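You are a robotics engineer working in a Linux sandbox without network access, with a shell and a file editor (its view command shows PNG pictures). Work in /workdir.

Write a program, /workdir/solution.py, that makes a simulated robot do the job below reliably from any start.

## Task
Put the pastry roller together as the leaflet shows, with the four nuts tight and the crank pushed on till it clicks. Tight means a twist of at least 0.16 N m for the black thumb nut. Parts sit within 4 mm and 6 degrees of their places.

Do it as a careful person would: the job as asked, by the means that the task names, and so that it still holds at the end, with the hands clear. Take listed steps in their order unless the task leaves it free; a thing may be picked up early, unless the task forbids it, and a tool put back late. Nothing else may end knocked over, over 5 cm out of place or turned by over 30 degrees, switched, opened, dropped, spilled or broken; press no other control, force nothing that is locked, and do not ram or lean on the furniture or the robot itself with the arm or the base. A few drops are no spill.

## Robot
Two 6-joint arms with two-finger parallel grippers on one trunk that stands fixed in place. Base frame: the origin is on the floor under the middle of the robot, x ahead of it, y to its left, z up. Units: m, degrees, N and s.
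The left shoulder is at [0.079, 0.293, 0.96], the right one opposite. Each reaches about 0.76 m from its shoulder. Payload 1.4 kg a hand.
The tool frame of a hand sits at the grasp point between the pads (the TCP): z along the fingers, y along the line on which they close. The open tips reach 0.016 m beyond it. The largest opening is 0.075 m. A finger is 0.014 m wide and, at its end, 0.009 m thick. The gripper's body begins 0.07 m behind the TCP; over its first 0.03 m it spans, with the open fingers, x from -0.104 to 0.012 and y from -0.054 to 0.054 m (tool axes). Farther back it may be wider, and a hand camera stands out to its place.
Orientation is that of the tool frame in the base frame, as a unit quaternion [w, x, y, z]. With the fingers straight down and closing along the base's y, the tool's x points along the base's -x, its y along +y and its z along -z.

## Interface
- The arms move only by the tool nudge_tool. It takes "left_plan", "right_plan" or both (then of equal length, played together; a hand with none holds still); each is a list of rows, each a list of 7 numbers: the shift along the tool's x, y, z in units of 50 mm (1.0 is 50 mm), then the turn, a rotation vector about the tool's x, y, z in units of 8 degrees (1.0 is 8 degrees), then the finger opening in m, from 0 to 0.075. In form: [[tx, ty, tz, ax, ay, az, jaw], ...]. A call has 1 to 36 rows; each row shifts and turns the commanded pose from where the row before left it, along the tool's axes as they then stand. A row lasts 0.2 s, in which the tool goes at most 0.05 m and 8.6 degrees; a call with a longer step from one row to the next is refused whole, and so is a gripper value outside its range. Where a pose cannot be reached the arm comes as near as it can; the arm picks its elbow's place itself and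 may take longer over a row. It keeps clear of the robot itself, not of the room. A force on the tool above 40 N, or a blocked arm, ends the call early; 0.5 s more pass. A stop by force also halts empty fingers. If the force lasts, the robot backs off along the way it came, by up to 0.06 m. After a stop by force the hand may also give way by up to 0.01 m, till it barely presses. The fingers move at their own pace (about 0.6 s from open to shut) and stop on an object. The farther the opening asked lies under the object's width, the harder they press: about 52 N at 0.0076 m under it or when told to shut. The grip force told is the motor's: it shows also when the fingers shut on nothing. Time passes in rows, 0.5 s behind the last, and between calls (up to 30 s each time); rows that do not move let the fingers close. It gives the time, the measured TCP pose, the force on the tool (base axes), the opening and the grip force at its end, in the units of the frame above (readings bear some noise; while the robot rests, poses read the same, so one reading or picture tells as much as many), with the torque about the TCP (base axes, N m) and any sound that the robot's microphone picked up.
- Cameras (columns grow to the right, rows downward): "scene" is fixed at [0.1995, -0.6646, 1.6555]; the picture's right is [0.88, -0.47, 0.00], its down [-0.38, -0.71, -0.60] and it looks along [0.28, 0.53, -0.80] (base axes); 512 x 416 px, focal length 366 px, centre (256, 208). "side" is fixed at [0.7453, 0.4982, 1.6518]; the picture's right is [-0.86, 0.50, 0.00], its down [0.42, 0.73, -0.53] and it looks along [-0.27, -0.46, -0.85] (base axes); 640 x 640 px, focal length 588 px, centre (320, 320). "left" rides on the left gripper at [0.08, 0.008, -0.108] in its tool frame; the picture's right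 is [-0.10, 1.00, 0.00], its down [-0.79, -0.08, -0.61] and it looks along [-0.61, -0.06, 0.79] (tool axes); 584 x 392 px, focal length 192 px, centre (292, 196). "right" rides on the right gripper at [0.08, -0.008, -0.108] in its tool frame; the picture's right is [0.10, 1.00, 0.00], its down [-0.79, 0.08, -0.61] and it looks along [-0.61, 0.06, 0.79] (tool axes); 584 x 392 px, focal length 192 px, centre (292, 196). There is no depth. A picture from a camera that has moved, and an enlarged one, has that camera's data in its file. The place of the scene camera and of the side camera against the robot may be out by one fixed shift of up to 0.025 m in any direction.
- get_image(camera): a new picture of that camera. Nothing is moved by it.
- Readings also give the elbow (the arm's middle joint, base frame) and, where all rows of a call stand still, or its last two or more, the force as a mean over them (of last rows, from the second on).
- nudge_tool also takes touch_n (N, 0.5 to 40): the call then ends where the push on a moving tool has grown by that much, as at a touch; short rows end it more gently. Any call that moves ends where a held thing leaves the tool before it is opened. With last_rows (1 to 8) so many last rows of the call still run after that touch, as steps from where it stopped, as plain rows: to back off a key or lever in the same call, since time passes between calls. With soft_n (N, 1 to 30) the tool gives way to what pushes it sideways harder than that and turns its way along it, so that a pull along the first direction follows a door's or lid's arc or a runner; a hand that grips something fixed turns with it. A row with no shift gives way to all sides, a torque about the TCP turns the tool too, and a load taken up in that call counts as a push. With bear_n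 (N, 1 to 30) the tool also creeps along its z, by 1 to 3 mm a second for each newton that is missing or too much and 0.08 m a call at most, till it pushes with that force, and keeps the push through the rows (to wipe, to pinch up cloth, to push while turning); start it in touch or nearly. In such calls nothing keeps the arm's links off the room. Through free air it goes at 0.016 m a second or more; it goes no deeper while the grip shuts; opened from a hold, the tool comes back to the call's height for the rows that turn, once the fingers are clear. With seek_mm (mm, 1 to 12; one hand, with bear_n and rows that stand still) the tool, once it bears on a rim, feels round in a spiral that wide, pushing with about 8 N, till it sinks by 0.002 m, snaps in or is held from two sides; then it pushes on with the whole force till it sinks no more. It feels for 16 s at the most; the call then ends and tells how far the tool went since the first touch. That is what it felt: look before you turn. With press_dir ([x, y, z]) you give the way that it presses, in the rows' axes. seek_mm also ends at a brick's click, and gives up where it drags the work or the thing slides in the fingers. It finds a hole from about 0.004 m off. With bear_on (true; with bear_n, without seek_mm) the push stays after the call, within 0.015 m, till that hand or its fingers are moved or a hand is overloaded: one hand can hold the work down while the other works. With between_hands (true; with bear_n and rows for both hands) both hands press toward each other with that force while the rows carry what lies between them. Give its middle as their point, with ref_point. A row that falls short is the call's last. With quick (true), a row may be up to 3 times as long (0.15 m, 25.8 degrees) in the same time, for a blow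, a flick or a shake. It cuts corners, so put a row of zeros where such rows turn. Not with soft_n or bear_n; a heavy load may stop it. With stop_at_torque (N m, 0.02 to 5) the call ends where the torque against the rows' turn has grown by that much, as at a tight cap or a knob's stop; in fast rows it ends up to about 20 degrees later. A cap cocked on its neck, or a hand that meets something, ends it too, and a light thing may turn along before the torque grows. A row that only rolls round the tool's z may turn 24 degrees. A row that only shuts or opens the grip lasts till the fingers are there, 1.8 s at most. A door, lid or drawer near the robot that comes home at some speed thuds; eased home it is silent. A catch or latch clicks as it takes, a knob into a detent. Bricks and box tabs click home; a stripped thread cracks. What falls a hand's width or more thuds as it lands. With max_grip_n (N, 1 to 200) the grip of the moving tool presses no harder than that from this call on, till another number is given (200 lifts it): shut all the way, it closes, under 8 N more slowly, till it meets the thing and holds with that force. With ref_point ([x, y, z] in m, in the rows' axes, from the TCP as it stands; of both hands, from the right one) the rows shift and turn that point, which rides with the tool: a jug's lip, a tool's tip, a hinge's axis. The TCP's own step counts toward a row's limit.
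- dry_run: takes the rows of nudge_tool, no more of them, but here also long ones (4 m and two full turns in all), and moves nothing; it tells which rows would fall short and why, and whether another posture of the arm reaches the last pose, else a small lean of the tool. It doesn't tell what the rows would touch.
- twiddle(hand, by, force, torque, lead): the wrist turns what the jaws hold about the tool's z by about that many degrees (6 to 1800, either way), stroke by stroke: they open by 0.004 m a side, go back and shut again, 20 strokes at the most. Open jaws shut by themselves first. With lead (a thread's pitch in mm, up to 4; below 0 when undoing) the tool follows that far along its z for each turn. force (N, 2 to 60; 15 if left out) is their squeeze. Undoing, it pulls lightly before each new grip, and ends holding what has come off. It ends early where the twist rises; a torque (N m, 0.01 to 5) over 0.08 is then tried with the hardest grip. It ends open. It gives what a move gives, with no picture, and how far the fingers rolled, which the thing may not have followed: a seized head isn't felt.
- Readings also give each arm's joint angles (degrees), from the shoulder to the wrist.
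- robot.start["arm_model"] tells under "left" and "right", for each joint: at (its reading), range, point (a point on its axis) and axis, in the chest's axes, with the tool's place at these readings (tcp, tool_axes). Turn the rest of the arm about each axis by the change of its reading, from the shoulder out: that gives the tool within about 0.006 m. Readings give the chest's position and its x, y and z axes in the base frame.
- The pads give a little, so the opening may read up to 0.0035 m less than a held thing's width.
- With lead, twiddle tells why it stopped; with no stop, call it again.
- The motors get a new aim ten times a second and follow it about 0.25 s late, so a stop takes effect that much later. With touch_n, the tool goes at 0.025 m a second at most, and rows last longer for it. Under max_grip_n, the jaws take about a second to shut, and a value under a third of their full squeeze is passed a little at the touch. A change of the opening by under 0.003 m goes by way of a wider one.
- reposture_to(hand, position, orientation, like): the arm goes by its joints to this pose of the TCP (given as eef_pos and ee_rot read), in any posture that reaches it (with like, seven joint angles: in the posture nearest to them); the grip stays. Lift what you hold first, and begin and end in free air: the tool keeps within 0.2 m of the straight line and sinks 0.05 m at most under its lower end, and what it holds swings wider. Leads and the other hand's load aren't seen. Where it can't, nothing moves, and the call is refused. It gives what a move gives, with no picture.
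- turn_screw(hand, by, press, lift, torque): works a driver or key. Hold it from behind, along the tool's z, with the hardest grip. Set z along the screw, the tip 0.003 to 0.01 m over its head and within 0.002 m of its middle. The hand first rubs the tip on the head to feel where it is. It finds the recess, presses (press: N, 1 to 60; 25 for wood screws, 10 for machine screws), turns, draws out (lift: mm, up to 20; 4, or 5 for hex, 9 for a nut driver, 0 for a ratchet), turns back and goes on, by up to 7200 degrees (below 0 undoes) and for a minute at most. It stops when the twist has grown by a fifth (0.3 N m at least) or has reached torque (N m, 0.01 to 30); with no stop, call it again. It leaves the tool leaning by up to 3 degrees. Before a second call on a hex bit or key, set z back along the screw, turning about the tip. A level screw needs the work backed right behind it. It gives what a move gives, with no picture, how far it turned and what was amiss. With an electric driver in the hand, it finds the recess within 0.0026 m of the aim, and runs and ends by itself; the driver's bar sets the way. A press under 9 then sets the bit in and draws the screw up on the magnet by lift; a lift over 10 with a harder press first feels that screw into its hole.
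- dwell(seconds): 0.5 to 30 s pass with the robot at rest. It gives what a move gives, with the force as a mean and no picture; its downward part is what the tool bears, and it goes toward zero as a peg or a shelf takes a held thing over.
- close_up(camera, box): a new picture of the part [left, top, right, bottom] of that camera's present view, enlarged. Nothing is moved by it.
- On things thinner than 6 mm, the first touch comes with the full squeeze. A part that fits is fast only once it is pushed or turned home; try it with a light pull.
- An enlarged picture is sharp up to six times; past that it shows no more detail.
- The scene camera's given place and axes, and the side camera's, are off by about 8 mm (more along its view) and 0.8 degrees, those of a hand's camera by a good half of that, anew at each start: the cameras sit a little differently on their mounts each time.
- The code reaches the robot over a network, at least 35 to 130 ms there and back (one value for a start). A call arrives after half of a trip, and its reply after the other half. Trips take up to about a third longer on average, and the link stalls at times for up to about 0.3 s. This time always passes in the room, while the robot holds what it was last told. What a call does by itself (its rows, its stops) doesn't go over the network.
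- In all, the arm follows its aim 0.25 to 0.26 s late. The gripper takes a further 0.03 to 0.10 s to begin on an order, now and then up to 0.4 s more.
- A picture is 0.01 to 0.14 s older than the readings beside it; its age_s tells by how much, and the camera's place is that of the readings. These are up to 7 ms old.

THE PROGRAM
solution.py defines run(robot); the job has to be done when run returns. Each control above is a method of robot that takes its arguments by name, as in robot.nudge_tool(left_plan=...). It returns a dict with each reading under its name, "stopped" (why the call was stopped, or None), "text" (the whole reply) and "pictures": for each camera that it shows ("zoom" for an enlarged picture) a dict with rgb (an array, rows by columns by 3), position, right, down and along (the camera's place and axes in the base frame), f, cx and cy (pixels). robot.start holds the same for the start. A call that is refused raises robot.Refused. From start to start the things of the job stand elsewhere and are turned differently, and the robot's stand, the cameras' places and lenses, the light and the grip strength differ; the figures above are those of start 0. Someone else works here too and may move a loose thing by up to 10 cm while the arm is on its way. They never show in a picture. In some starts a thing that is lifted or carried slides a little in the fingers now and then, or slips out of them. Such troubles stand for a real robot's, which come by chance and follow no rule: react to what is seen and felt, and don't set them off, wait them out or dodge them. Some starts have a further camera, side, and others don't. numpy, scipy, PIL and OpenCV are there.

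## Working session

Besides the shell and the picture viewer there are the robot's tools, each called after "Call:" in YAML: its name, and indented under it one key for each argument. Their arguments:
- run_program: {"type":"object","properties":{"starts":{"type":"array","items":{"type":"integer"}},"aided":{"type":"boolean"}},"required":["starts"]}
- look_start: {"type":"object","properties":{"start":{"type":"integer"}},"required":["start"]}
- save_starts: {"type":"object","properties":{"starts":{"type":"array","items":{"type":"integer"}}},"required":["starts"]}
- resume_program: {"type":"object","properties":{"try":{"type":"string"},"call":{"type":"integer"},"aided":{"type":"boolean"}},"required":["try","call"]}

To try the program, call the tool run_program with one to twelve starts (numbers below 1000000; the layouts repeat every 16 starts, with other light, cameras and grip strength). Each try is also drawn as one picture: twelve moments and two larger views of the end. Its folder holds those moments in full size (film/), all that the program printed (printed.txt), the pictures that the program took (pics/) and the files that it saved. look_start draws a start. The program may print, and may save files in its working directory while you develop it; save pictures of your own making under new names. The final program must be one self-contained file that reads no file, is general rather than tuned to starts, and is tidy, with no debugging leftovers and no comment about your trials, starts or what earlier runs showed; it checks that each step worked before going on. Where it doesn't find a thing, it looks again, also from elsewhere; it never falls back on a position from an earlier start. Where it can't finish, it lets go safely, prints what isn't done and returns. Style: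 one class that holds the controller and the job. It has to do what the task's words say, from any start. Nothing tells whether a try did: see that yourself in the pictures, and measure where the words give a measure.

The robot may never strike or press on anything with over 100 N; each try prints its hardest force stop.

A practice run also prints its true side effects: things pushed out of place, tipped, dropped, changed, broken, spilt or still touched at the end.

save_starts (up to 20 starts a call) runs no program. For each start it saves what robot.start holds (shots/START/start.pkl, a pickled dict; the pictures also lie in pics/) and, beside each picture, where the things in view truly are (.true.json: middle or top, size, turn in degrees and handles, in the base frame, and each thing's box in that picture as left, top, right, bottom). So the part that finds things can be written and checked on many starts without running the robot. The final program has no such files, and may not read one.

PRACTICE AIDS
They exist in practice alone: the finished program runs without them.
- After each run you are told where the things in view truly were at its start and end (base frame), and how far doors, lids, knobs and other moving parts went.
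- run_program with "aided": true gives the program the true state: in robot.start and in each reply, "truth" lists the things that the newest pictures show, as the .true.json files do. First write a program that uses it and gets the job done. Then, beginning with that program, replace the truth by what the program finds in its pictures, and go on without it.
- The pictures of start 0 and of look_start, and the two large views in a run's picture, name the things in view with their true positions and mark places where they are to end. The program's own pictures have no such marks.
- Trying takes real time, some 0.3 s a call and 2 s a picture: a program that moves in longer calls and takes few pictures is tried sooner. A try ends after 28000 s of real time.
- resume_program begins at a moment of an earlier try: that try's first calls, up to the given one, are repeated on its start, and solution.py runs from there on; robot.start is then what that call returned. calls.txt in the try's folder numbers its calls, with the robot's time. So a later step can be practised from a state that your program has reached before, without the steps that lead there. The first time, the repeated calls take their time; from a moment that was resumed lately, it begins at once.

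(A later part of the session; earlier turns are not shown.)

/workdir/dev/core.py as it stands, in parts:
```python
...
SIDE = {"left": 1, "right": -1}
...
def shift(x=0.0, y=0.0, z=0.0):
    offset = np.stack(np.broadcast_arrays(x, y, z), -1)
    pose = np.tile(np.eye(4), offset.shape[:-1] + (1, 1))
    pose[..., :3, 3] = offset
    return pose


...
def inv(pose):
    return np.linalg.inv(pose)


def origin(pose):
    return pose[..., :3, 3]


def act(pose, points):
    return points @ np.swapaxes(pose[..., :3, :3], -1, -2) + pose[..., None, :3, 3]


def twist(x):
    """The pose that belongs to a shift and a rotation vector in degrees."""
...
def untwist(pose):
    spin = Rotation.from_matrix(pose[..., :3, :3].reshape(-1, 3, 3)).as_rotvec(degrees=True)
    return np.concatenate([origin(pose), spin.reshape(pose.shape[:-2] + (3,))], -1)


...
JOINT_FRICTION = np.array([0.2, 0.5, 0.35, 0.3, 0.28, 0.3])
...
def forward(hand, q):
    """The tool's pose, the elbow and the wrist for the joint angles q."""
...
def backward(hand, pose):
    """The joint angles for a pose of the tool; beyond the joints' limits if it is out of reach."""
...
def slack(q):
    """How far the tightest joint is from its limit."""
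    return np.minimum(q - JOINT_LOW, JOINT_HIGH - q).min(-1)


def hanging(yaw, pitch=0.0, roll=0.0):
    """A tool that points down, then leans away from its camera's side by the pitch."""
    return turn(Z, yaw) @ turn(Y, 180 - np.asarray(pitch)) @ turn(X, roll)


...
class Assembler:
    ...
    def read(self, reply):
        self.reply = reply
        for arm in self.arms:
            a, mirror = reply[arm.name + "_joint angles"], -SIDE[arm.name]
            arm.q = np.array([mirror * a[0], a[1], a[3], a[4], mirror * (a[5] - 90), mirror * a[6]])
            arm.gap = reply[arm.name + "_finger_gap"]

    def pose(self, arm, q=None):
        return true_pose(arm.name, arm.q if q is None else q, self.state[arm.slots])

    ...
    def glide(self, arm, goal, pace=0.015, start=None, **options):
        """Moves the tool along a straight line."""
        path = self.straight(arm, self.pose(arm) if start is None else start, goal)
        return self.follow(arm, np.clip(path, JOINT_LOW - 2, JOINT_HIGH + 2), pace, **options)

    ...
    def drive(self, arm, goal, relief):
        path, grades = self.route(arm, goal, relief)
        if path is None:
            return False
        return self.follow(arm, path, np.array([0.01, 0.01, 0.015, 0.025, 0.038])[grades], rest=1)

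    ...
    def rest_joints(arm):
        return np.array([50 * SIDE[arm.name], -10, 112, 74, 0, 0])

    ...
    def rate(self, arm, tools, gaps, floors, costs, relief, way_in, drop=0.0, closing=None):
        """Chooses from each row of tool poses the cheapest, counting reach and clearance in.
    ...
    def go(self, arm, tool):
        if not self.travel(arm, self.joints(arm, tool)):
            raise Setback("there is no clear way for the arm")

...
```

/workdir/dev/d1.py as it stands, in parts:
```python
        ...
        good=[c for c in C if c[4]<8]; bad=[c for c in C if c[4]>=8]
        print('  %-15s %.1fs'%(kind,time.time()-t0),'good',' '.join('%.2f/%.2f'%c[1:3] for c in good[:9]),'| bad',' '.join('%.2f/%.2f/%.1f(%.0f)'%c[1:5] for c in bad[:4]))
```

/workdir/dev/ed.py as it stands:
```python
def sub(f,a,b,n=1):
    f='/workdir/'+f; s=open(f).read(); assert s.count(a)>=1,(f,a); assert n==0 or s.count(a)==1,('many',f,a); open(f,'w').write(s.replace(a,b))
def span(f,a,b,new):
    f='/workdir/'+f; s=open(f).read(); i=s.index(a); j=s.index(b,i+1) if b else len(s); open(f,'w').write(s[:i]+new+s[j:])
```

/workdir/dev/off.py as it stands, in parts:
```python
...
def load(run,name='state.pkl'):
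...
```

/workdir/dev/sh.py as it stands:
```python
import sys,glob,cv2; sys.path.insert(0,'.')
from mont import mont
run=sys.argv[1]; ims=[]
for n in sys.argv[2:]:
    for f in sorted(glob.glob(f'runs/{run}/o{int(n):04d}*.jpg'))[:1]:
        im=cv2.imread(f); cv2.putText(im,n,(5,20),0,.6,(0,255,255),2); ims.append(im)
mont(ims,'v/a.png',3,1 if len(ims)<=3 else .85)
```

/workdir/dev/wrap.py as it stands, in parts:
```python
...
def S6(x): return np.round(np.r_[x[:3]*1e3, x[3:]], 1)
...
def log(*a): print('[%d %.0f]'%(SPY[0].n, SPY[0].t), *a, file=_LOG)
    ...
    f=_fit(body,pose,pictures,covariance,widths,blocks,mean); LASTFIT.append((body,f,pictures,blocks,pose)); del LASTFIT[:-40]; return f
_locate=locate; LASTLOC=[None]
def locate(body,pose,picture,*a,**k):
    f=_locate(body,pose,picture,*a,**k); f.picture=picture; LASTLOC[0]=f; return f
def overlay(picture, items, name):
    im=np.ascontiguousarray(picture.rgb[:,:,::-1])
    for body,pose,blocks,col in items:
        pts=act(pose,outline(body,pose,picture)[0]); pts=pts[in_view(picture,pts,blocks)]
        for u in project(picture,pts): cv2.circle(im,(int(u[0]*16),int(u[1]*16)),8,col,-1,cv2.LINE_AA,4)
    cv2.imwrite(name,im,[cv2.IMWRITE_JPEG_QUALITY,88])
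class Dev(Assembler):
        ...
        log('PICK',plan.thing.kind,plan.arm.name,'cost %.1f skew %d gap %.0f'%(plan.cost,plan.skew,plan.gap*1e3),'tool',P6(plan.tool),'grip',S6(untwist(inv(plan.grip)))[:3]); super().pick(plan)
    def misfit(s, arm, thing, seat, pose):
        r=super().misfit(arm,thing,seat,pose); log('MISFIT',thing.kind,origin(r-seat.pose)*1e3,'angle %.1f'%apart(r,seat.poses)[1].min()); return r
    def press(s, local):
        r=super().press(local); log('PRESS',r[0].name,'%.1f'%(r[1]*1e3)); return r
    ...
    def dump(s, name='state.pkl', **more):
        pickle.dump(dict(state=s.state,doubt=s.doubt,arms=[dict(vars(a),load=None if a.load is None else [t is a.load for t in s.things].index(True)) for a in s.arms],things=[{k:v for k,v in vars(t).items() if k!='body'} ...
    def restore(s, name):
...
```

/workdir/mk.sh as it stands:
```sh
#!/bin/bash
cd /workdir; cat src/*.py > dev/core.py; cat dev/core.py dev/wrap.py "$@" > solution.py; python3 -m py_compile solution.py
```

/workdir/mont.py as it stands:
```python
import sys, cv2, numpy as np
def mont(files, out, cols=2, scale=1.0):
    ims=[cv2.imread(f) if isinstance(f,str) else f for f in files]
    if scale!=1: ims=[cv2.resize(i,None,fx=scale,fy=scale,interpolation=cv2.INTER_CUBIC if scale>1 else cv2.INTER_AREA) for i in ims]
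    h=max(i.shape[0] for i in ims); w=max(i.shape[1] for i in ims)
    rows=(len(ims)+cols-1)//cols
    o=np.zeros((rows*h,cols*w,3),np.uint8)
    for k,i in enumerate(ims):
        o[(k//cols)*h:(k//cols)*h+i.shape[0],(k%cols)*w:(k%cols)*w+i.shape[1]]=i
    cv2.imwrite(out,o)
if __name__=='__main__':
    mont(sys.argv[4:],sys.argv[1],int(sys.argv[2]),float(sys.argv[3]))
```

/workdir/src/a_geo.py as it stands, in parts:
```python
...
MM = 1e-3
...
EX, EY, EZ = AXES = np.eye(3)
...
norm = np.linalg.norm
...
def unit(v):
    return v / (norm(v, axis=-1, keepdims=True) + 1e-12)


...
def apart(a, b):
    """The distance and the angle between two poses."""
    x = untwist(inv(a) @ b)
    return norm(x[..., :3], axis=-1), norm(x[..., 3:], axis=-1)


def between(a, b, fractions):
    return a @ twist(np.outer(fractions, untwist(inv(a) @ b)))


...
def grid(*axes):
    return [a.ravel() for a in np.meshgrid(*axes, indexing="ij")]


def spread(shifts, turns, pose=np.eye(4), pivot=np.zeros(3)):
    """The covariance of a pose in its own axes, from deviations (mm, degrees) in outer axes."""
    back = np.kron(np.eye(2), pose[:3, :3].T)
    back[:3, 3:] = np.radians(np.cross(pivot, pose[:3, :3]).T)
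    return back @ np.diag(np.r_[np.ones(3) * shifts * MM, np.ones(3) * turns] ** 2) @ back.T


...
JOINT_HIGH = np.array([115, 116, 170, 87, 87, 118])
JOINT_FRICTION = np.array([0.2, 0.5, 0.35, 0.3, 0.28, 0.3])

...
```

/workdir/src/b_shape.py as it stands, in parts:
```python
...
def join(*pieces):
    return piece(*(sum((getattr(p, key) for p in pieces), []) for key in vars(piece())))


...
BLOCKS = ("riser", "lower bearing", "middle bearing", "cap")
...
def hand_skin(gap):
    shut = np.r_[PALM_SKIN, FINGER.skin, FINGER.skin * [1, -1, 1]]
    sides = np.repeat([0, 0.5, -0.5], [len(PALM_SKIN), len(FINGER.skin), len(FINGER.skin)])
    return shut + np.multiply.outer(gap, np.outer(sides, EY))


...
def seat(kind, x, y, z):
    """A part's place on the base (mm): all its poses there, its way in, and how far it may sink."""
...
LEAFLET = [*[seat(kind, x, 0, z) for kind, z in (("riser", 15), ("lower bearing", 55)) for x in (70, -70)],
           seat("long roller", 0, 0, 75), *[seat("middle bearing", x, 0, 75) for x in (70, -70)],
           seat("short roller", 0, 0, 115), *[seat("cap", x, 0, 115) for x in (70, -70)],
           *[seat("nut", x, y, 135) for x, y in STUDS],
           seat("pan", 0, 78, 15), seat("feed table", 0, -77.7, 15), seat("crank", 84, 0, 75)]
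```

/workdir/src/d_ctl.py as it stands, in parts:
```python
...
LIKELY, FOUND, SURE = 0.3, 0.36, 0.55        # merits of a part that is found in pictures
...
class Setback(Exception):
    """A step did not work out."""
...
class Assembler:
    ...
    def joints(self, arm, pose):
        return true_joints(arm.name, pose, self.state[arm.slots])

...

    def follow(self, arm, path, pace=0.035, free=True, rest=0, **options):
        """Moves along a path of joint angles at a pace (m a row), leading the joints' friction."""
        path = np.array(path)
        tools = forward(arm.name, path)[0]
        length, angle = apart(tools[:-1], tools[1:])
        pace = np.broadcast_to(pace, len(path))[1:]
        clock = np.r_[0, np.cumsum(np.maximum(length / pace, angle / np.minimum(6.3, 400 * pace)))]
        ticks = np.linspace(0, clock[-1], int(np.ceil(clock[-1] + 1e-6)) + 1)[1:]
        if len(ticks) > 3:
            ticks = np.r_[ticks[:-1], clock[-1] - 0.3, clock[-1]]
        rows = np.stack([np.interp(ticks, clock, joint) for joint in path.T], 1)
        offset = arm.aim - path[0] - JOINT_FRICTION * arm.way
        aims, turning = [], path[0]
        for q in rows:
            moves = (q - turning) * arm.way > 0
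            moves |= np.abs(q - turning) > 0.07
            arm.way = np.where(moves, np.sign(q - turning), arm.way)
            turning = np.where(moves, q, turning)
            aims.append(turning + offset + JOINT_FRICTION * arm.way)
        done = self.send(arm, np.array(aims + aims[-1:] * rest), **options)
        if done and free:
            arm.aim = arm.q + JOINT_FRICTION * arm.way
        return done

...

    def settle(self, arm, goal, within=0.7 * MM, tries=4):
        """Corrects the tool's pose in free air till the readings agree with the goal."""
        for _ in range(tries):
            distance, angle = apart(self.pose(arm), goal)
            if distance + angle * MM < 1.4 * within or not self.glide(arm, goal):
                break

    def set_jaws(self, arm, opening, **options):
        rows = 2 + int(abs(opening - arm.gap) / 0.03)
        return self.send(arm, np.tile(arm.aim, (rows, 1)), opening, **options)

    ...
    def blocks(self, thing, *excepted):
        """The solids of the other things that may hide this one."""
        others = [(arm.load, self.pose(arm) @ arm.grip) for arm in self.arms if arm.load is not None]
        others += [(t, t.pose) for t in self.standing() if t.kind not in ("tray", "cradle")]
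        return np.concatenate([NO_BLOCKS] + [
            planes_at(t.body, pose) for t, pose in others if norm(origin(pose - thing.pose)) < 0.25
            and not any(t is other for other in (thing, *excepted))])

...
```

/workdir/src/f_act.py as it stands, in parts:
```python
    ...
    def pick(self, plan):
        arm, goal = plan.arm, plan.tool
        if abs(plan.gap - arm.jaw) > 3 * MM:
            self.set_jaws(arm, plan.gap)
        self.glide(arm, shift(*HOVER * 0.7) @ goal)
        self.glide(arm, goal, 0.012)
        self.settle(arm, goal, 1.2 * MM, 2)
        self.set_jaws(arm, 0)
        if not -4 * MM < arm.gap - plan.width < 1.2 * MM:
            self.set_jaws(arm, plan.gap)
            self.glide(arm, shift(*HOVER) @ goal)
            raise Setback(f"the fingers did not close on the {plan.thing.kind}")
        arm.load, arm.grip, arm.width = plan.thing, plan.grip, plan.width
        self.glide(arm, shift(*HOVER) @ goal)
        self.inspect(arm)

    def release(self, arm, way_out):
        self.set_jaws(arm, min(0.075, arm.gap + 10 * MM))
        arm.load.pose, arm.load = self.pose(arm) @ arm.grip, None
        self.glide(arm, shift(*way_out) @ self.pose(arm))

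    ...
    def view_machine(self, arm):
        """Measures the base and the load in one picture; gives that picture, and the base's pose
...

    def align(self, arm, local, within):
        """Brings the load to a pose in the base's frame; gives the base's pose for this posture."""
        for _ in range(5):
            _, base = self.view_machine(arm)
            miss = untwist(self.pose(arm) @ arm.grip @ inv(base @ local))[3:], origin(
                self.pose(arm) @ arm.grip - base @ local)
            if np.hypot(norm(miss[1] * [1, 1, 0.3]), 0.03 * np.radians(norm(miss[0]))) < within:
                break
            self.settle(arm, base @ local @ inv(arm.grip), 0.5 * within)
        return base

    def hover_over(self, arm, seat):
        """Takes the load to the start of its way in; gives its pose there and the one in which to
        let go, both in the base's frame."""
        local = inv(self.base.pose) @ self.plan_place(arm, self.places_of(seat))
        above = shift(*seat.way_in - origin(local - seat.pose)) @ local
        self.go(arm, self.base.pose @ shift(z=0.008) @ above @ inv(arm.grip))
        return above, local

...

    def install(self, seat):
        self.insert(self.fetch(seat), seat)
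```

```bash
cd /workdir && cat > dev/fr.py <<'EOF'
import pickle,sys,numpy as np
np.set_printoptions(linewidth=200,suppress=True,precision=2)
for f in sys.argv[1:]:
    S=pickle.load(open(f,'rb'))['small']
    for name in ('left','right'):
        R=[x for x in S if x[0]==name]
        if len(R)<3: continue
        w0,w1,d,a=[np.array([x[i] for x in R]) for i in (2,3,4,5)]
        e=(a-d)*w1; rev=w0*w1<0; same=(w0*w1>0)&(d*w1>0)
        print(f[5:16],name,len(R))
        print('  rev ',' '.join('%5.2f±%.2f(%d)'%(e[rev[:,j],j].mean(),e[rev[:,j],j].std(),rev[:,j].sum()) for j in range(6)))
        print('  same',' '.join('%5.2f±%.2f(%d)'%(e[same[:,j],j].mean(),e[same[:,j],j].std(),same[:,j].sum()) for j in range(6)))
        if '-v' in sys.argv[0:1] or len(sys.argv)==2:
            for i in range(min(len(R),12)): print(d[i],a[i],rev[i]*1)
EOF
python3 dev/fr.py runs/015_start28/state.pkl 2>/dev/null
```

```text
015_start28 left 9
  rev   0.15±0.12(5) -0.15±0.03(2)  0.17±0.55(3)  0.19±0.26(5)  0.14±0.14(4)  0.23±0.17(7)
  same -0.08±0.00(1)  0.01±0.09(4)  0.11±0.21(3)  0.16±0.20(3) -0.00±0.27(5)  0.25±0.00(1)
[ 0.22  0.18  1.57 -1.34  0.5   0.55] [ 0.3  0.   1.6 -1.6  0.1  0.6] [1 1 0 0 0 1]
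[-0.08  0.18 -0.03  0.26  0.4  -0.05] [-0.2  0.3  0.   0.7  0.3  0.3] [1 0 0 1 0 0]
[ 0.12 -0.12 -0.03 -0.44  0.1  -0.35] [ 0.5  0.   0.  -0.5  0.5 -0.3] [1 1 0 1 0 1]
[-0.38 -0.12 -0.03  0.06 -0.4  -0.05] [-0.4  0.  -0.1 -0.2 -0.7 -0.3] [1 0 0 0 1 0]
[ 0.04 -0.14  0.1   0.26  0.25  0.27] [ 0.  -0.1  0.5  0.2  0.5  0.7] [0 0 0 1 1 1]
[ 0.04 -0.04 -0.4   0.06 -0.25 -0.43] [ 0.  -0.1 -1.   0.4 -0.2 -0.8] [0 0 1 0 1 1]
[ 0.04  0.06  0.6  -0.34 -0.05  0.37] [-0.1  0.   1.1 -0.9 -0.2  0.6] [0 0 1 1 0 1]
[ 0.14  0.06 -0.5   0.56  0.15 -0.23] [ 0.3 -0.2  0.1  0.5  0.2 -0.6] [1 0 1 1 1 1]
[ 0.08  0.05 -0.3   0.02  0.04  0.4 ] [ 0.   0.  -0.2 -0.1  0.   0.6] [0 0 0 0 0 1]
```

```bash
cd /workdir && cat > dev/r6.py <<'EOF'
def run(robot):
    a=Dev(robot); a.restore('/workdir/runs/015_start28/s0.pkl'); rng=np.random.default_rng(0); arm=a.arms[0]
    home=a.base.pose@shift(z=.24); home=shift(*origin(home))@hanging(-30); a.go(arm,home); F=JOINT_FRICTION.copy()
    for rest,scale in ((0,1),(2,1),(2,.5),(2,0)):
        JOINT_FRICTION[:]=F*scale; a.small=[]; E=[]; C=[]
        for k in range(24):
            g=home@twist(rng.normal(size=6)*[.0015,.0015,.0015,.2,.2,.2]); a.glide(arm,g,rest=rest); E.append(untwist(inv(g)@a.pose(arm)))
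            if k<6: q=arm.q; a.read(a.robot.dwell(seconds=1)); C.append(arm.q-q)
        print(rest,scale,'rms',S6(np.sqrt(np.mean(np.square(E),0))),'creep',np.abs(C).max(0)); a.dump('f%d%d.pkl'%(rest,scale*10))
EOF
./mk.sh dev/r6.py
```

```text
(no output)
```

Call:
resume_program:
  try: "015_start28"
  call: 62

```text
start 28: the program ran to its end; ended at 247 s after 122 calls; force stops 0; side effects: none; picture: runs/016_start28/film.png
truly, at the start (base frame, m): pastry roller base middle [0.314, -0.067, 0.812], turned 80.0 degrees; riser block middle [0.341, 0.169, 0.764], turned 53.0 degrees; riser block middle [0.235, 0.353, 0.764], turned -105.0 degrees; lower bearing middle [0.34, 0.235, 0.754], turned -90.0 degrees; lower bearing middle [0.206, 0.097, 0.75], turned -121.0 degrees; middle bearing middle [0.246, 0.163, 0.764], turned 73.0 degrees; middle bearing middle [0.308, 0.493, 0.76], turned -109.0 degrees; bearing cap middle [0.454, 0.384, 0.754], turned -89.0 degrees; bearing cap middle [0.541, -0.02, 0.75], turned 15.0 degrees; long drive roller middle [0.236, -0.367, 0.767], turned 180.0 degrees; short top roller middle [0.311, -0.358, 0.767], turned 180.0 degrees; feed table middle [0.508, -0.275, 0.789], turned 3.0 degrees; flour pan middle [0.39, -0.305, 0.757], turned -90.0 degrees; black thumb nut middle [0.435, 0.337, 0.753], turned -102.0 degrees; black thumb nut middle [0.282, 0.292, 0.753], turned -168.0 degrees; black thumb nut middle [0.224, 0.423, 0.749], turned 77.0 degrees
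truly, at the end (base frame, m): pastry roller base middle [0.314, -0.067, 0.812], turned 80.0 degrees; riser block middle [0.341, 0.169, 0.764], turned 53.0 degrees; riser block middle [0.235, 0.353, 0.764], turned -105.0 degrees; lower bearing middle [0.34, 0.235, 0.754], turned -90.0 degrees; lower bearing middle [0.206, 0.097, 0.75], turned -121.0 degrees; middle bearing middle [0.246, 0.163, 0.764], turned 73.0 degrees; middle bearing middle [0.308, 0.493, 0.76], turned -109.0 degrees; bearing cap middle [0.454, 0.384, 0.754], turned -89.0 degrees; bearing cap middle [0.541, -0.02, 0.75], turned 15.0 degrees; long drive roller middle [0.236, -0.367, 0.767], turned 180.0 degrees; short top roller middle [0.311, -0.358, 0.767], turned 180.0 degrees; feed table middle [0.508, -0.275, 0.789], turned 3.0 degrees; flour pan middle [0.39, -0.305, 0.757], turned -90.0 degrees; black thumb nut middle [0.435, 0.337, 0.753], turned -102.0 degrees; black thumb nut middle [0.282, 0.292, 0.753], turned -168.0 degrees; black thumb nut middle [0.224, 0.423, 0.749], turned 77.0 degrees
0 1 rms [13.1  6.  44.8  1.5  3.6  0.3] creep [0.1 0.  0.7 0.1 0.  0. ]
2 1 rms [17.7  7.7 23.2  3.   6.7  0.2] creep [0.  0.1 0.1 0.  0.1 0. ]
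2 0.5 rms [19.3  8.5 22.1  3.1  7.2  0.2] creep [0.1 0.1 0.2 0.1 0.  0. ]
2 0 rms [19.4  8.2 28.   3.   6.6  0.2] creep [0.  0.1 0.1 0.1 0.  0. ]
```

```bash
cd /workdir && python3 dev/fr.py runs/016_start28/f*.pkl 2>/dev/null
```

```text
(no output)
```

```bash
cd /workdir && sed -i 's/shift(z=.24); home=shift(\*origin(home))@hanging(-30)/shift(z=.19); home=shift(.33,.2,.91)@hanging(-20)/' dev/r6.py && ./mk.sh dev/r6.py
```

```text
(no output)
```

Call:
resume_program:
  try: "015_start28"
  call: 62

```text
start 28: the program ran to its end; ended at 273 s after 122 calls; force stops 0; side effects: none; picture: runs/017_start28/film.png
truly, at the start (base frame, m): pastry roller base middle [0.314, -0.067, 0.812], turned 80.0 degrees; riser block middle [0.341, 0.169, 0.764], turned 53.0 degrees; riser block middle [0.235, 0.353, 0.764], turned -105.0 degrees; lower bearing middle [0.34, 0.235, 0.754], turned -90.0 degrees; lower bearing middle [0.206, 0.097, 0.75], turned -121.0 degrees; middle bearing middle [0.246, 0.163, 0.764], turned 73.0 degrees; middle bearing middle [0.308, 0.493, 0.76], turned -109.0 degrees; bearing cap middle [0.454, 0.384, 0.754], turned -89.0 degrees; bearing cap middle [0.541, -0.02, 0.75], turned 15.0 degrees; long drive roller middle [0.236, -0.367, 0.767], turned 180.0 degrees; short top roller middle [0.311, -0.358, 0.767], turned 180.0 degrees; feed table middle [0.508, -0.275, 0.789], turned 3.0 degrees; flour pan middle [0.39, -0.305, 0.757], turned -90.0 degrees; black thumb nut middle [0.435, 0.337, 0.753], turned -102.0 degrees; black thumb nut middle [0.282, 0.292, 0.753], turned -168.0 degrees; black thumb nut middle [0.224, 0.423, 0.749], turned 77.0 degrees
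truly, at the end (base frame, m): pastry roller base middle [0.314, -0.067, 0.812], turned 80.0 degrees; riser block middle [0.341, 0.169, 0.764], turned 53.0 degrees; riser block middle [0.235, 0.353, 0.764], turned -105.0 degrees; lower bearing middle [0.34, 0.235, 0.754], turned -90.0 degrees; lower bearing middle [0.206, 0.097, 0.75], turned -121.0 degrees; middle bearing middle [0.246, 0.163, 0.764], turned 73.0 degrees; middle bearing middle [0.308, 0.493, 0.76], turned -109.0 degrees; bearing cap middle [0.454, 0.384, 0.754], turned -89.0 degrees; bearing cap middle [0.541, -0.02, 0.75], turned 15.0 degrees; long drive roller middle [0.236, -0.367, 0.767], turned 180.0 degrees; short top roller middle [0.311, -0.358, 0.767], turned 180.0 degrees; feed table middle [0.508, -0.275, 0.789], turned 3.0 degrees; flour pan middle [0.39, -0.305, 0.757], turned -90.0 degrees; black thumb nut middle [0.435, 0.337, 0.753], turned -102.0 degrees; black thumb nut middle [0.282, 0.292, 0.753], turned -168.0 degrees; black thumb nut middle [0.224, 0.423, 0.749], turned 77.0 degrees
0 1 rms [1.3 0.8 0.7 0.2 0.3 0.3] creep [0.1 0.1 0.  0.1 0.1 0.1]
2 1 rms [1.7 0.7 0.8 0.1 0.4 0.3] creep [0.1 0.  0.1 0.  0.  0. ]
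2 0.5 rms [1.1 0.6 0.9 0.1 0.2 0.2] creep [0.  0.  0.  0.1 0.  0. ]
2 0 rms [1.2 0.8 1.4 0.2 0.2 0.2] creep [0.1 0.  0.  0.  0.  0. ]
```

```bash
cd /workdir && python3 dev/fr.py runs/017_start28/f*.pkl 2>/dev/null
```

```text
017_start28 left 24
  rev   0.06±0.17(16) -0.11±0.20(14) -0.08±0.27(14)  0.08±0.13(16)  0.09±0.15(13)  0.16±0.21(14)
  same  0.09±0.05(3)  0.10±0.18(9)  0.05±0.19(7)  0.02±0.08(7) -0.04±0.09(7)  0.13±0.22(9)
017_start28 left 24
  rev  -0.14±0.09(14) -0.42±0.17(12) -0.48±0.29(6) -0.24±0.10(12) -0.21±0.10(12) -0.32±0.13(9)
  same -0.12±0.12(8) -0.27±0.22(11) -0.04±0.18(17) -0.11±0.21(10) -0.00±0.12(12) -0.09±0.17(12)
017_start28 left 24
  rev   0.00±0.13(12) -0.13±0.13(15) -0.10±0.29(12)  0.22±0.18(17)  0.02±0.12(12)  0.27±0.20(17)
  same -0.02±0.09(10)  0.02±0.24(6)  0.11±0.22(9)  0.22±0.13(6)  0.01±0.11(9)  0.05±0.12(7)
017_start28 left 24
  rev  -0.07±0.11(12) -0.25±0.18(14) -0.36±0.20(11) -0.10±0.17(13) -0.02±0.14(12)  0.02±0.16(13)
  same -0.03±0.15(8) -0.03±0.24(10)  0.07±0.25(13) -0.03±0.16(10)  0.01±0.08(11)  0.03±0.20(10)
```

```bash
cd /workdir && head -c 600 runs/017_start28/calls.txt; ls runs/014_start28/pics | head -5; cat > dev/fr2.py <<'EOF'
from off import *
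import json
run='014_start28'; d=pickle.load(open(f'runs/{run}/state.pkl','rb'))
fs=sorted([f for f in glob.glob(f'runs/{run}/pics/*.png') if '/000_' not in f],key=lambda f:int(f.split('/')[-1].split('_')[0]))[-len(d['shots']):]
R={'left':[],'right':[]}
for sh,f in zip(d['shots'],fs):
    j=json.load(open(f[:-4]+'.json')); C=shift(*j['position']); C[:3,:3]=np.c_[j['right'],j['down'],j['along']]
    R[sh['arm']].append(untwist(inv(forward(sh['arm'],sh['q'])[0])@C))
print(j)
for k,v in R.items(): v=np.array(v); print(k,len(v),v.std(0)*[1e3,1e3,1e3,1,1,1])
EOF
python3 dev/fr2.py
```

```text
1 1.0 s nudge_tool
2 1.2 s get_image
3 4.3 s nudge_tool
4 5.8 s nudge_tool
5 5.9 s close_up
6 7.2 s nudge_tool
7 7.3 s get_image
8 9.1 s nudge_tool
9 9.2 s close_up
10 12.2 s nudge_tool
11 12.3 s close_up
12 17.1 s nudge_tool
13 17.2 s close_up
14 22.2 s nudge_tool
15 22.3 s close_up
16 24.8 s nudge_tool
17 24.9 s close_up
18 26.0 s nudge_tool
19 26.2 s get_image
20 30.0 s nudge_tool
21 33.5 s nudge_tool
22 33.6 s close_up
23 35.9 s nudge_tool
24 36.1 s get_image
25 37.0 s close_up
26 39.9 s nudge_tool
27 40.0 s close_up
28 43.1 s nudge_tool
29 43.3 s close_up
30 45.7 s nudge_tool
31 45.8 s cl109_zoom.json
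109_zoom.png
113_zoom.json
113_zoom.png
119_zoom.json
{'position': [0.1383, -0.1138, 0.9517], 'right': [0.2371, 0.9714, -0.0051], 'down': [0.3744, -0.0866, 0.9232], 'along': [0.8964, -0.2208, -0.3842], 'f': 318.1, 'cx': 143.4, 'cy': 324.6, 'age_s': 0.036}
left 31 [0.37 0.34 0.25 0.06 0.06 0.08]
right 35 [0.27 0.2  0.23 0.05 0.06 0.05]
```

```bash
cd /workdir && cat > /tmp/e.py <<'EOF'
import sys; sys.path.insert(0,'/workdir/dev')
from ed import *
sub('src/a_geo.py','[0.2, 0.5, 0.35, 0.3, 0.28, 0.3]','[0.17, 0.5, 0.38, 0.22, 0.22, 0.2]')
sub('src/a_geo.py','''def between(a''','''def miss(a, b, way=np.zeros(3)):
    """One measure (m) for the gap between two poses; it counts little along the given way."""
    gap, way = origin(a - b), unit(way)
    return np.hypot(norm(gap - 0.7 * way * (gap @ way)), 0.03 * np.radians(apart(a, b)[1]))


def between(a''')
span('src/d_ctl.py','    def settle(','    def set_jaws','''    def settle(self, arm, goal, within, way=np.zeros(3), tries=4):
        """Corrects the tool's pose in free air till the readings agree with the goal."""
        for _ in range(tries):
            if miss(self.pose(arm), goal, way) < within or not self.glide(arm, goal):
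                break

''')
sub('src/f_act.py','self.settle(arm, goal, 1.2 * MM, 2)','self.settle(arm, goal, 1.6 * MM, tries=2)')
span('src/f_act.py','    def align(','    def hover_over','''    def align(self, arm, local, within, way):
        """Brings the load to a pose in the base's frame; gives the base's pose for this posture."""
        for _ in range(4):
            _, base = self.view_machine(arm)
            goal, way_now = base @ local @ inv(arm.grip), base[:3, :3] @ way
            if miss(self.pose(arm), goal, way_now) < 1.3 * within:
                break
            self.settle(arm, goal, within, way_now)
        return base

''')
span('src/f_act.py','    def press(','    def install','''    def press(self, thing, local):
        """Pushes down on a part with shut fingers, as far as a point in the base's frame."""
        yaw, pitch = grid(np.arange(-180, 180, 15), np.arange(-45, 46, 7.5))
        tools = self.base.pose @ shift(*local) @ hanging(yaw, pitch) @ shift(z=-17 * MM)
        relief, plans = self.relief(without=thing), []
        for arm in self.arms:
            effort = np.abs(self.joints(arm, tools) - arm.q).max(1) / 20
            plans.append((self.rate(arm, tools[None], 0, 0, effort, relief, 0.04 * EZ), arm))
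        best, arm = min(plans, key=lambda plan: plan[0].costs[0])
        if np.isinf(best.costs[0]):
            raise Setback(f"the {thing.kind} cannot be pressed home")
        tool = inv(self.base.pose) @ tools[best.columns[0]]
        above, below = shift(z=0.04) @ tool, shift(z=-0.012) @ tool
        self.go(arm, self.base.pose @ above)
        self.set_jaws(arm, 0)
        _, base = self.view_machine(arm)
        self.settle(arm, base @ above, 1.5 * MM, EZ)
        self.glide(arm, base @ below, 0.01, free=False, rest=1)
        self.glide(arm, base @ above, start=base @ below)
        self.set_jaws(arm, 0.05)
        return arm

    def seated_pose(self, arm, thing, seated, highest):
        """Finds a part on the base, at its seat or stuck above it."""
        picture, base = self.view_machine(arm)
        fits = []
        for height in np.arange(0, highest + 3 * MM, 6 * MM):
            pose = base @ shift(z=height) @ seated
            fits.append(locate(thing.body, pose, picture, spread(1.5, 1.5), self.blocks(thing)))
        best = max(fits, key=lambda found: found.merit + 0.04 * (found is fits[0]))
        if best.merit < LIKELY:
            raise Setback(f"the {thing.kind} is not on the base")
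        thing.pose = best.pose
        return inv(base) @ best.pose

    def insert(self, arm, seat):
        thing = arm.load
        above, local = self.hover_over(arm, seat)
        for _ in range(4):
            base = self.align(arm, above, (1 if seat.kind in BLOCKS else 1.7) * MM, seat.way_in)
            start, depth = self.pose(arm), min(0.022, origin(above - local)[2])
            entered = base @ shift(z=-depth) @ above @ inv(arm.grip)
            self.glide(arm, entered, 0.006, free=False)
            if origin(self.pose(arm) - entered)[2] < 5 * MM:
                break
            self.glide(arm, start, start=entered)
        else:
            raise Setback(f"the {seat.kind} does not go in")
        self.glide(arm, base @ local @ inv(arm.grip), 0.012, start=entered, free=False)
        drop = origin(local - seat.pose)[2]
        seated = shift(z=-drop) @ local
        self.release(arm, origin(above - local))
        found = self.seated_pose(arm, thing, seated, drop)
        if seat.kind in BLOCKS and origin(found - seated)[2] > 3.5 * MM:
            arm = self.press(thing, origin(seated) + thing.body.corners[:, 2].max() * EZ)
            found = self.seated_pose(arm, thing, seated, drop)
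        thing.seat, thing.pose = seated, self.base.pose @ seated

''')
span('dev/wrap.py','    def misfit(s','    def follow(s','''    def seated_pose(s, arm, thing, seated, highest):
        del LASTLOCS[:]
        try: r=super().seated_pose(arm,thing,seated,highest); log('SEATED',thing.kind,S6(untwist(inv(seated)@r)),'drop %.0f'%(highest*1e3),'merits',np.array([f.merit for f in LASTLOCS])); return r
        finally:
            if LASTLOCS: p=LASTLOCS[-1].picture; overlay(p,[(thing.body,thing.pose,s.blocks(thing),(255,0,255))],'o%04d_seat.jpg'%p.n)
    def press(s, *a):
        r=super().press(*a); log('PRESS',r.name); return r
''')
sub('dev/wrap.py','LASTLOC[0]=f; return f','LASTLOC[0]=f; LASTLOCS.append(f); del LASTLOCS[:-12]; return f')
sub('dev/wrap.py','LASTLOC=[None]','LASTLOC=[None]; LASTLOCS=[]')
open('/workdir/dev/r7.py','w').write('''def run(robot):
    a=Dev(robot); a.restore('/workdir/runs/015_start28/s0.pkl'); t0=time.process_time()
    try:
        for k,st in list(enumerate(LEAFLET))[:10]:
            a.install(st); a.dump('s%d.pkl'%(k+1)); log('DUMP',k+1)
    except Exception: print(traceback.format_exc()[-600:]); a.dump()
    print('cpu',time.process_time()-t0)
''')
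EOF
python3 /tmp/e.py && ./mk.sh dev/r7.py
```

```text
(no output)
```

Call:
resume_program:
  try: "015_start28"
  call: 62

```text
start 28: the program ran to its end; ended at 270 s after 82 calls; force stops 0; side effects: none; picture: runs/018_start28/film.png
truly, at the start (base frame, m): pastry roller base middle [0.314, -0.067, 0.812], turned 80.0 degrees; riser block middle [0.341, 0.169, 0.764], turned 53.0 degrees; riser block middle [0.235, 0.353, 0.764], turned -105.0 degrees; lower bearing middle [0.34, 0.235, 0.754], turned -90.0 degrees; lower bearing middle [0.206, 0.097, 0.75], turned -121.0 degrees; middle bearing middle [0.246, 0.163, 0.764], turned 73.0 degrees; middle bearing middle [0.308, 0.493, 0.76], turned -109.0 degrees; bearing cap middle [0.454, 0.384, 0.754], turned -89.0 degrees; bearing cap middle [0.541, -0.02, 0.75], turned 15.0 degrees; long drive roller middle [0.236, -0.367, 0.767], turned 180.0 degrees; short top roller middle [0.311, -0.358, 0.767], turned 180.0 degrees; feed table middle [0.508, -0.275, 0.789], turned 3.0 degrees; flour pan middle [0.39, -0.305, 0.757], turned -90.0 degrees; black thumb nut middle [0.435, 0.337, 0.753], turned -102.0 degrees; black thumb nut middle [0.282, 0.292, 0.753], turned -168.0 degrees; black thumb nut middle [0.224, 0.423, 0.749], turned 77.0 degrees
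truly, at the end (base frame, m): pastry roller base middle [0.314, -0.067, 0.812], turned 80.0 degrees; riser block middle [0.325, 0.001, 0.776], turned 80.0 degrees; riser block middle [0.302, -0.136, 0.776], turned -100.0 degrees; lower bearing middle [0.326, 0.001, 0.806], turned -100.0 degrees; lower bearing middle [0.206, 0.097, 0.75], turned -121.0 degrees; middle bearing middle [0.246, 0.163, 0.764], turned 73.0 degrees; middle bearing middle [0.308, 0.493, 0.76], turned -109.0 degrees; bearing cap middle [0.454, 0.384, 0.754], turned -89.0 degrees; bearing cap middle [0.541, -0.02, 0.75], turned 15.0 degrees; long drive roller middle [0.236, -0.367, 0.767], turned 180.0 degrees; short top roller middle [0.311, -0.358, 0.767], turned 180.0 degrees; feed table middle [0.508, -0.275, 0.789], turned 3.0 degrees; flour pan middle [0.39, -0.305, 0.757], turned -90.0 degrees; black thumb nut middle [0.435, 0.337, 0.753], turned -102.0 degrees; black thumb nut middle [0.282, 0.292, 0.753], turned -168.0 degrees; black thumb nut middle [0.224, 0.423, 0.749], turned 77.0 degrees
e "solution.py", line 1688, in run
    a.install(st); a.dump('s%d.pkl'%(k+1)); log('DUMP',k+1)
    ~~~~~~~~~^^^^
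  File "solution.py", line 1593, in install
    self.insert(self.fetch(seat), seat)
                ~~~~~~~~~~^^^^^^
  File "solution.py", line 1491, in fetch
    plan = self.approach(things, self.places_of(seat))
  File "solution.py", line 1446, in approach
    self.go(arm, shift(*HOVER) @ hover)
    ~~~~~~~^^^^^^^^^^^^^^^^^^^^^^^^^^^^
  File "solution.py", line 1436, in go
    raise Setback("there is no clear way for the arm")
<run_path>.Setback: there is no clear way for the arm

cpu 24.369616367
```

```bash
cd /workdir; grep -E "PICK|SEATED|PRESS|STOP|NOTE|FAIL|DUMP" runs/018_start28/log.txt | cut -c1-170
```

```text
[4 125] PICK riser left cost 7.5 skew 0 gap 42 tool [335.7 174.7 786.3 143.5 179.1] grip [ 0.   0.  44.5]
[19 145] SEATED riser [ 1.2  0.7 11.5 -1.6  0.8 -0.1] drop 31 merits [0.54 0.57 0.62 0.57 0.49 0.4 ]
[23 153]    STOPPED nudge_tool stopped in row 2 (left hand): the held thing left the tool; the commanded pose is now the measured one
[26 163] PRESS left
[27 163] SEATED riser [-0.6  0.2  0.7 -0.4 -0.6 -0.6] drop 31 merits [0.53 0.54 0.53 0.41 0.42 0.43]
[27 163] DUMP 1
[30 179] sight nut pic 30 merit 0.25 score 0.49 share 0.00 moved [ 0.1  2.1 -0.2 -0.1  0.  -0. ] FAILED
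[30 179] sight nut pic 30 merit 0.35 score 0.70 share 1.00 moved [-1.4  3.8 -6.3  1.   0.6 -0.1] FAILED
[30 179] PICK riser left cost 13.0 skew 0 gap 42 tool [229.1 359.2 778.5 166.6 158.4] grip [-0.  -3.4 36.3]
[45 210] PICK riser right cost 6.8 skew 0 gap 42 tool [309.9  89.4 784.3 164.3 179.4] grip [ 0.   0.  44.5]
[59 229] SEATED riser [ 0.6  0.2  0.9 -0.3  0.2  0.1] drop 30 merits [0.81 0.79 0.68 0.57 0.46 0.37]
[59 229] DUMP 2
[63 239] PICK lower bearing left cost 3.6 skew 0 gap 42 tool [ 335.3  241.   765.1 -179.5  179.4] grip [ 0.   0.  24.5]
[80 260] SEATED lower bearing [-0.7  0.5  0.4 -0.6  0.4 -0.7] drop 10 merits [0.69 0.64 0.63]
[80 260] DUMP 3
[82 270]    NOTE left hand out of reach, approached as far as the arm can row 19 (row 19: the arm would meet the robot's body; short by 0.014 m and 0.0 degrees)
```

```bash
cd /workdir && cat > dev/r8.py <<'EOF'
def run(robot):
    a=Dev(robot); a.restore('/workdir/runs/015_start28/s0.pkl'); rng=np.random.default_rng(0); out=[]
    for arm in a.arms:
        o=a.arms[1-a.arms.index(arm)]; a.drive(o,a.rest_joints(o),a.relief())
        a.drive(arm,backward(arm.name,shift(.36,.1*SIDE[arm.name],.95)@hanging(0,20)),a.relief())
        n=0
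        while n<150:
            T=shift(rng.uniform(.17,.3),SIDE[arm.name]*rng.uniform(-.25,.55),rng.uniform(.755,.87))@hanging(rng.uniform(-180,180),rng.uniform(-35,35)*(rng.random()<.7),rng.uniform(-15,15)*(rng.random()<.3))
            q=backward(arm.name,T)
            if slack(q)<3: continue
            n+=1; x=untwist(inv(forward(arm.name,arm.aim)[0])@T)/np.repeat([.05,8],3)
            try: r=robot.dry_run(**{arm.name+'_plan':[list(x)+[.045]]}); t=r['text']
            except Exception as e: t='EXC '+str(e)
            out.append((arm.name,q,T,t))
    pickle.dump(out,open('dry.pkl','wb')); print(out[0][3][:400])
EOF
./mk.sh dev/r8.py; python3 dev/sh.py 018_start28 19 27 30
```

```text
(no output)
```

Call:
resume_program:
  try: "015_start28"
  call: 62

```text
start 28: the program ran to its end; ended at 174 s after 304 calls; force stops 0; side effects: none; picture: runs/019_start28/film.png
truly, at the start (base frame, m): pastry roller base middle [0.314, -0.067, 0.812], turned 80.0 degrees; riser block middle [0.341, 0.169, 0.764], turned 53.0 degrees; riser block middle [0.235, 0.353, 0.764], turned -105.0 degrees; lower bearing middle [0.34, 0.235, 0.754], turned -90.0 degrees; lower bearing middle [0.206, 0.097, 0.75], turned -121.0 degrees; middle bearing middle [0.246, 0.163, 0.764], turned 73.0 degrees; middle bearing middle [0.308, 0.493, 0.76], turned -109.0 degrees; bearing cap middle [0.454, 0.384, 0.754], turned -89.0 degrees; bearing cap middle [0.541, -0.02, 0.75], turned 15.0 degrees; long drive roller middle [0.236, -0.367, 0.767], turned 180.0 degrees; short top roller middle [0.311, -0.358, 0.767], turned 180.0 degrees; feed table middle [0.508, -0.275, 0.789], turned 3.0 degrees; flour pan middle [0.39, -0.305, 0.757], turned -90.0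 degrees; black thumb nut middle [0.435, 0.337, 0.753], turned -102.0 degrees; black thumb nut middle [0.282, 0.292, 0.753], turned -168.0 degrees; black thumb nut middle [0.224, 0.423, 0.749], turned 77.0 degrees
truly, at the end (base frame, m): pastry roller base middle [0.314, -0.067, 0.812], turned 80.0 degrees; riser block middle [0.341, 0.169, 0.764], turned 53.0 degrees; riser block middle [0.235, 0.353, 0.764], turned -105.0 degrees; lower bearing middle [0.34, 0.235, 0.754], turned -90.0 degrees; lower bearing middle [0.206, 0.097, 0.75], turned -121.0 degrees; middle bearing middle [0.246, 0.163, 0.764], turned 73.0 degrees; middle bearing middle [0.308, 0.493, 0.76], turned -109.0 degrees; bearing cap middle [0.454, 0.384, 0.754], turned -89.0 degrees; bearing cap middle [0.541, -0.02, 0.75], turned 15.0 degrees; long drive roller middle [0.236, -0.367, 0.767], turned 180.0 degrees; short top roller middle [0.311, -0.358, 0.767], turned 180.0 degrees; feed table middle [0.508, -0.275, 0.789], turned 3.0 degrees; flour pan middle [0.39, -0.305, 0.757], turned -90.0 degrees; black thumb nut middle [0.435, 0.337, 0.753], turned -102.0 degrees; black thumb nut middle [0.282, 0.292, 0.753], turned -168.0 degrees; black thumb nut middle [0.224, 0.423, 0.749], turned 77.0 degrees
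left hand would fall short: row 1 (row 1: the arm would meet the robot's body; short by 0.059 m and 40.0 degrees; no clear posture reaches the last pose from here; it does with the tool turned by [-1.0, 15.0, 0.0] degrees about the base axes)
```

View /workdir/v/a.png

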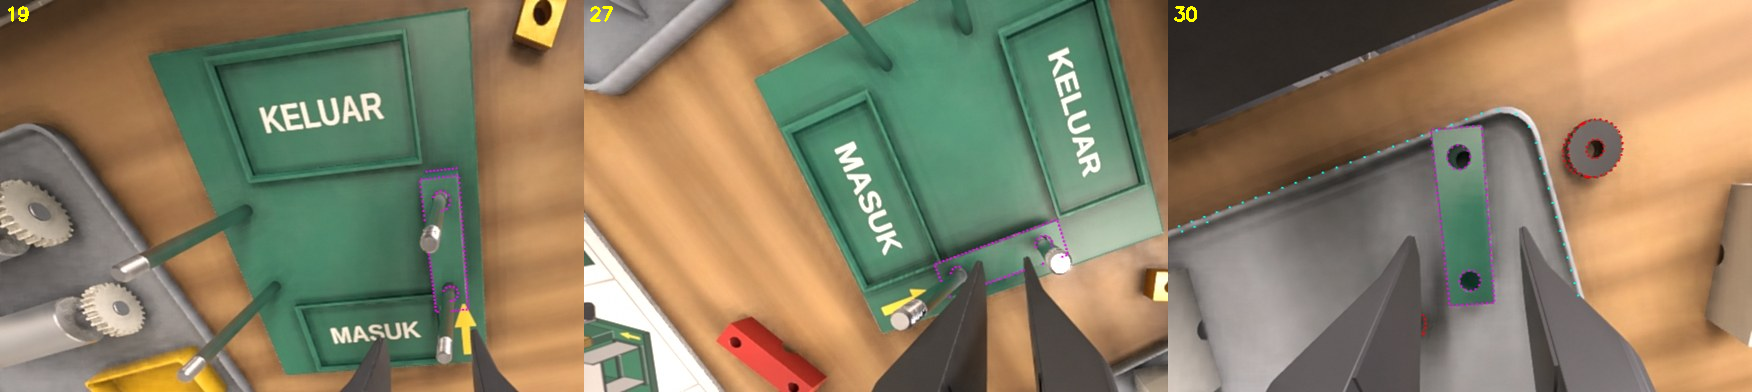

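```bash
cd /workdir && cat > dev/dr.py <<'EOF'
from off import *
import re,collections
D=pickle.load(open('runs/019_start28/dry.pkl','rb'))
print(collections.Counter(re.sub(r'[-\d.]+','#',d[3])[:170] for d in D).most_common(8))
for side in (0,1):
  rows=[]
  for name,q,T,t in D:
    body='body' in t; ok='fall short' not in t
    if not body and not ok: continue
    final=ok or 'no clear posture' in t
    if not final: continue
    P=act(T,hand_skin(.045)); k=P[:,0].argmin()
    rows.append((P[k,0],P[k,1]*SIDE[name],P[k,2],body,hand_skin(.045)[k]*1e3))
rows.sort(key=lambda r:r[0])
for lo in np.arange(.0,.22,.015):
    R=[r for r in rows if lo<=r[0]<lo+.015]
    print('%.3f'%lo,'bad',' '.join('%.2f/%.2f'%r[1:3] for r in R if r[3])[:150],'| ok',' '.join('%.2f/%.2f'%r[1:3] for r in R if not r[3])[:110])
EOF
python3 dev/dr.py
```

```text
[('every row is in reach', 189), ("left hand would fall short: row # (row #: the arm would meet the robot's body; short by # m and # degrees; no clear posture reaches the last pose from here)", 30), ("right hand would fall short: row # (row #: the arm would meet the robot's body; short by # m and # degrees; no clear posture reaches the last pose from here; it does with", 28), ("right hand would fall short: row # (row #: the arm would meet the robot's body; short by # m and # degrees; no clear posture reaches the last pose from here)", 24), ("left hand would fall short: row # (row #: the arm would meet the robot's body; short by # m and # degrees; no clear posture reaches the last pose from here; it does with ", 22), ("left hand would fall short: row # (row #: the arm would meet the robot's body; short by # m and # degrees; another posture of the arm reaches the last pose)", 3), ("right hand would fall short: row # (row #: the arm would meet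 the robot's body; short by # m and # degrees; another posture of the arm reaches the last pose)", 3), ('right hand would fall short: row # (row #: joint # at its end (# is at the shoulder); short by # m and # degrees; no clear posture reaches the last pose from here)', 1)]
0.000 bad  | ok 
0.015 bad 0.52/0.97 -0.16/0.97 | ok 
0.030 bad -0.17/0.85 -0.01/0.93 0.48/0.91 -0.04/0.91 0.35/0.94 0.20/0.92 0.10/0.92 | ok 0.51/0.94
0.045 bad -0.08/0.86 0.42/0.95 | ok 0.53/0.92 0.05/0.90
0.060 bad 0.38/0.91 0.01/1.03 0.04/0.94 -0.04/0.85 0.12/0.94 -0.01/0.83 -0.16/1.04 0.10/1.02 -0.03/0.93 0.42/0.91 | ok 
0.075 bad 0.23/0.95 0.48/0.97 0.20/0.95 0.21/0.86 -0.04/0.84 -0.25/0.87 -0.07/0.90 0.07/0.88 0.00/0.88 0.11/0.88 0.41/0.87 0.05/0.95 | ok -0.04/0.94 0.20/0.91 0.42/0.98 0.38/0.87
0.090 bad -0.09/1.05 -0.11/0.88 0.20/0.86 0.05/0.90 -0.05/0.93 -0.05/0.98 0.33/0.93 -0.07/0.91 0.01/0.87 0.31/0.88 -0.02/0.84 -0.04/0.97 -0.13/0.89 | ok 0.60/0.95 0.07/0.95 -0.09/1.06 -0.10/0.90 0.43/0.91 -0.25/0.91 -0.09/0.89 0.13/0.89 0.05/0.88
0.105 bad 0.50/0.93 -0.07/0.94 0.04/0.83 0.23/0.85 0.11/0.91 0.47/0.87 -0.10/0.87 0.31/0.96 0.40/0.94 0.33/0.85 0.46/0.91 -0.01/0.86 0.29/0.94 -0.10/0.88 | ok 0.48/0.92 -0.02/0.91 0.43/0.88 0.06/0.91 0.13/0.98
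0.120 bad -0.07/0.84 0.01/0.98 0.09/0.96 0.38/0.90 0.52/0.90 0.24/0.94 -0.06/0.91 0.24/0.94 -0.17/0.90 0.41/0.94 0.06/1.01 0.08/0.86 -0.08/0.87 -0.04/0.97 0.16/ | ok 0.14/0.95 -0.15/0.97 0.54/0.94 0.55/0.95 0.58/0.89 0.19/0.92 0.11/0.97 0.07/0.94 0.55/0.86 0.41/0.89 0.34/0.99
0.135 bad -0.05/0.88 0.50/0.91 0.11/0.92 -0.02/0.99 -0.02/0.90 -0.07/0.89 0.36/0.96 0.07/0.85 0.26/0.98 -0.18/0.91 0.29/0.89 0.01/0.86 0.11/0.91 0.21/0.91 0.05/ | ok 0.30/0.98 0.54/0.91 0.08/0.94 0.38/0.94 0.19/0.98 0.53/0.97 0.44/0.90 -0.07/0.89 0.22/0.99 0.39/0.90 0.53/0.89
0.150 bad 0.23/0.91 -0.02/0.92 0.38/0.88 0.15/0.90 -0.08/0.88 0.43/0.88 0.30/0.92 0.14/0.93 0.21/0.85 | ok 0.38/0.94 0.13/0.95 -0.07/0.97 0.40/0.94 -0.17/0.93 0.40/0.93 0.57/0.93 -0.05/0.96 -0.07/0.97 -0.23/0.89 0.45/
0.165 bad 0.14/0.87 0.17/0.85 | ok 0.01/0.88 0.27/0.94 -0.12/0.89 0.18/0.92 0.33/1.00 -0.12/0.93 0.57/0.93 0.08/0.95 0.58/0.90 0.13/0.93 0.05/0.8
0.180 bad  | ok 0.32/0.92 0.31/0.87 0.58/0.96 -0.05/0.96 0.36/0.92 0.24/0.88 -0.16/0.88 0.61/0.86 0.03/0.85 -0.13/0.98 0.32/0.
0.195 bad  | ok 0.33/0.96 0.54/0.92 0.62/0.89 0.07/0.86 -0.02/0.91 0.27/0.87 0.04/0.95 -0.02/0.89 0.04/0.96 0.51/0.90 0.03/0.8
0.210 bad  | ok 0.13/0.88 -0.04/0.97 -0.03/0.99 0.42/0.83 -0.07/0.89 0.20/0.92 0.14/0.96 0.09/0.92 0.06/0.84 0.38/0.97 0.10/0.
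```

```bash
cd /workdir && cat > dev/dr.py <<'EOF'
from off import *
from scipy.optimize import minimize
D=pickle.load(open('runs/019_start28/dry.pkl','rb'))
D=[d for d in D if ('body' in d[3] and 'no clear posture' in d[3]) or 'fall short' not in d[3]]
T=np.array([d[2] for d in D]); bad=np.array(['body' in d[3] for d in D])
def dist(p):
    xm,yh,zt,zb=p[:4]; H=p[4:].reshape(-1,3); P=act(T,np.c_[H[:,0],0*H[:,0],H[:,1]])
    d=np.stack([P[...,0]-xm,np.abs(P[...,1])-yh,np.maximum(P[...,2]-zt,zb-P[...,2])],-1)
    return (norm(d.clip(0),axis=-1)+d.max(-1).clip(None,0)-H[:,2]).min(1)
rng=np.random.default_rng(0); best=None
for it in range(40):
    p0=np.r_[.13,.42,.88,.75, -.044,-.08,.07, 0,0,.03, .08,-.11,.03, -.044,-.166,.05]; p=p0+rng.normal(size=len(p0))*.015
    for s in (.008,.003):
        f=lambda p:np.logaddexp(0,dist(p)*np.where(bad,1,-1)/s).sum()+((p-p0)**2).sum()*100
        r=minimize(f,p,method='Powell' if it%2 else 'BFGS',options=dict(maxiter=60)); p=r.x
    if best is None or r.fun<best.fun: best=r
p=best.x; d=dist(p); print(best.fun,p*1e3,'wrong',np.sort(d[(d<0)!=bad]*1e3))
EOF
python3 dev/dr.py
```

```text
24.945988569884143 [ 159.55  430.91  858.07  750.    -42.15  -82.76   77.89  -24.25  -26.02   60.44  106.34 -126.45   10.09  -29.23 -155.75   90.49] wrong [-11.47  -5.43  -4.53  -3.17  -1.04  -0.63   0.05   1.09   3.13   3.99   8.96]
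```

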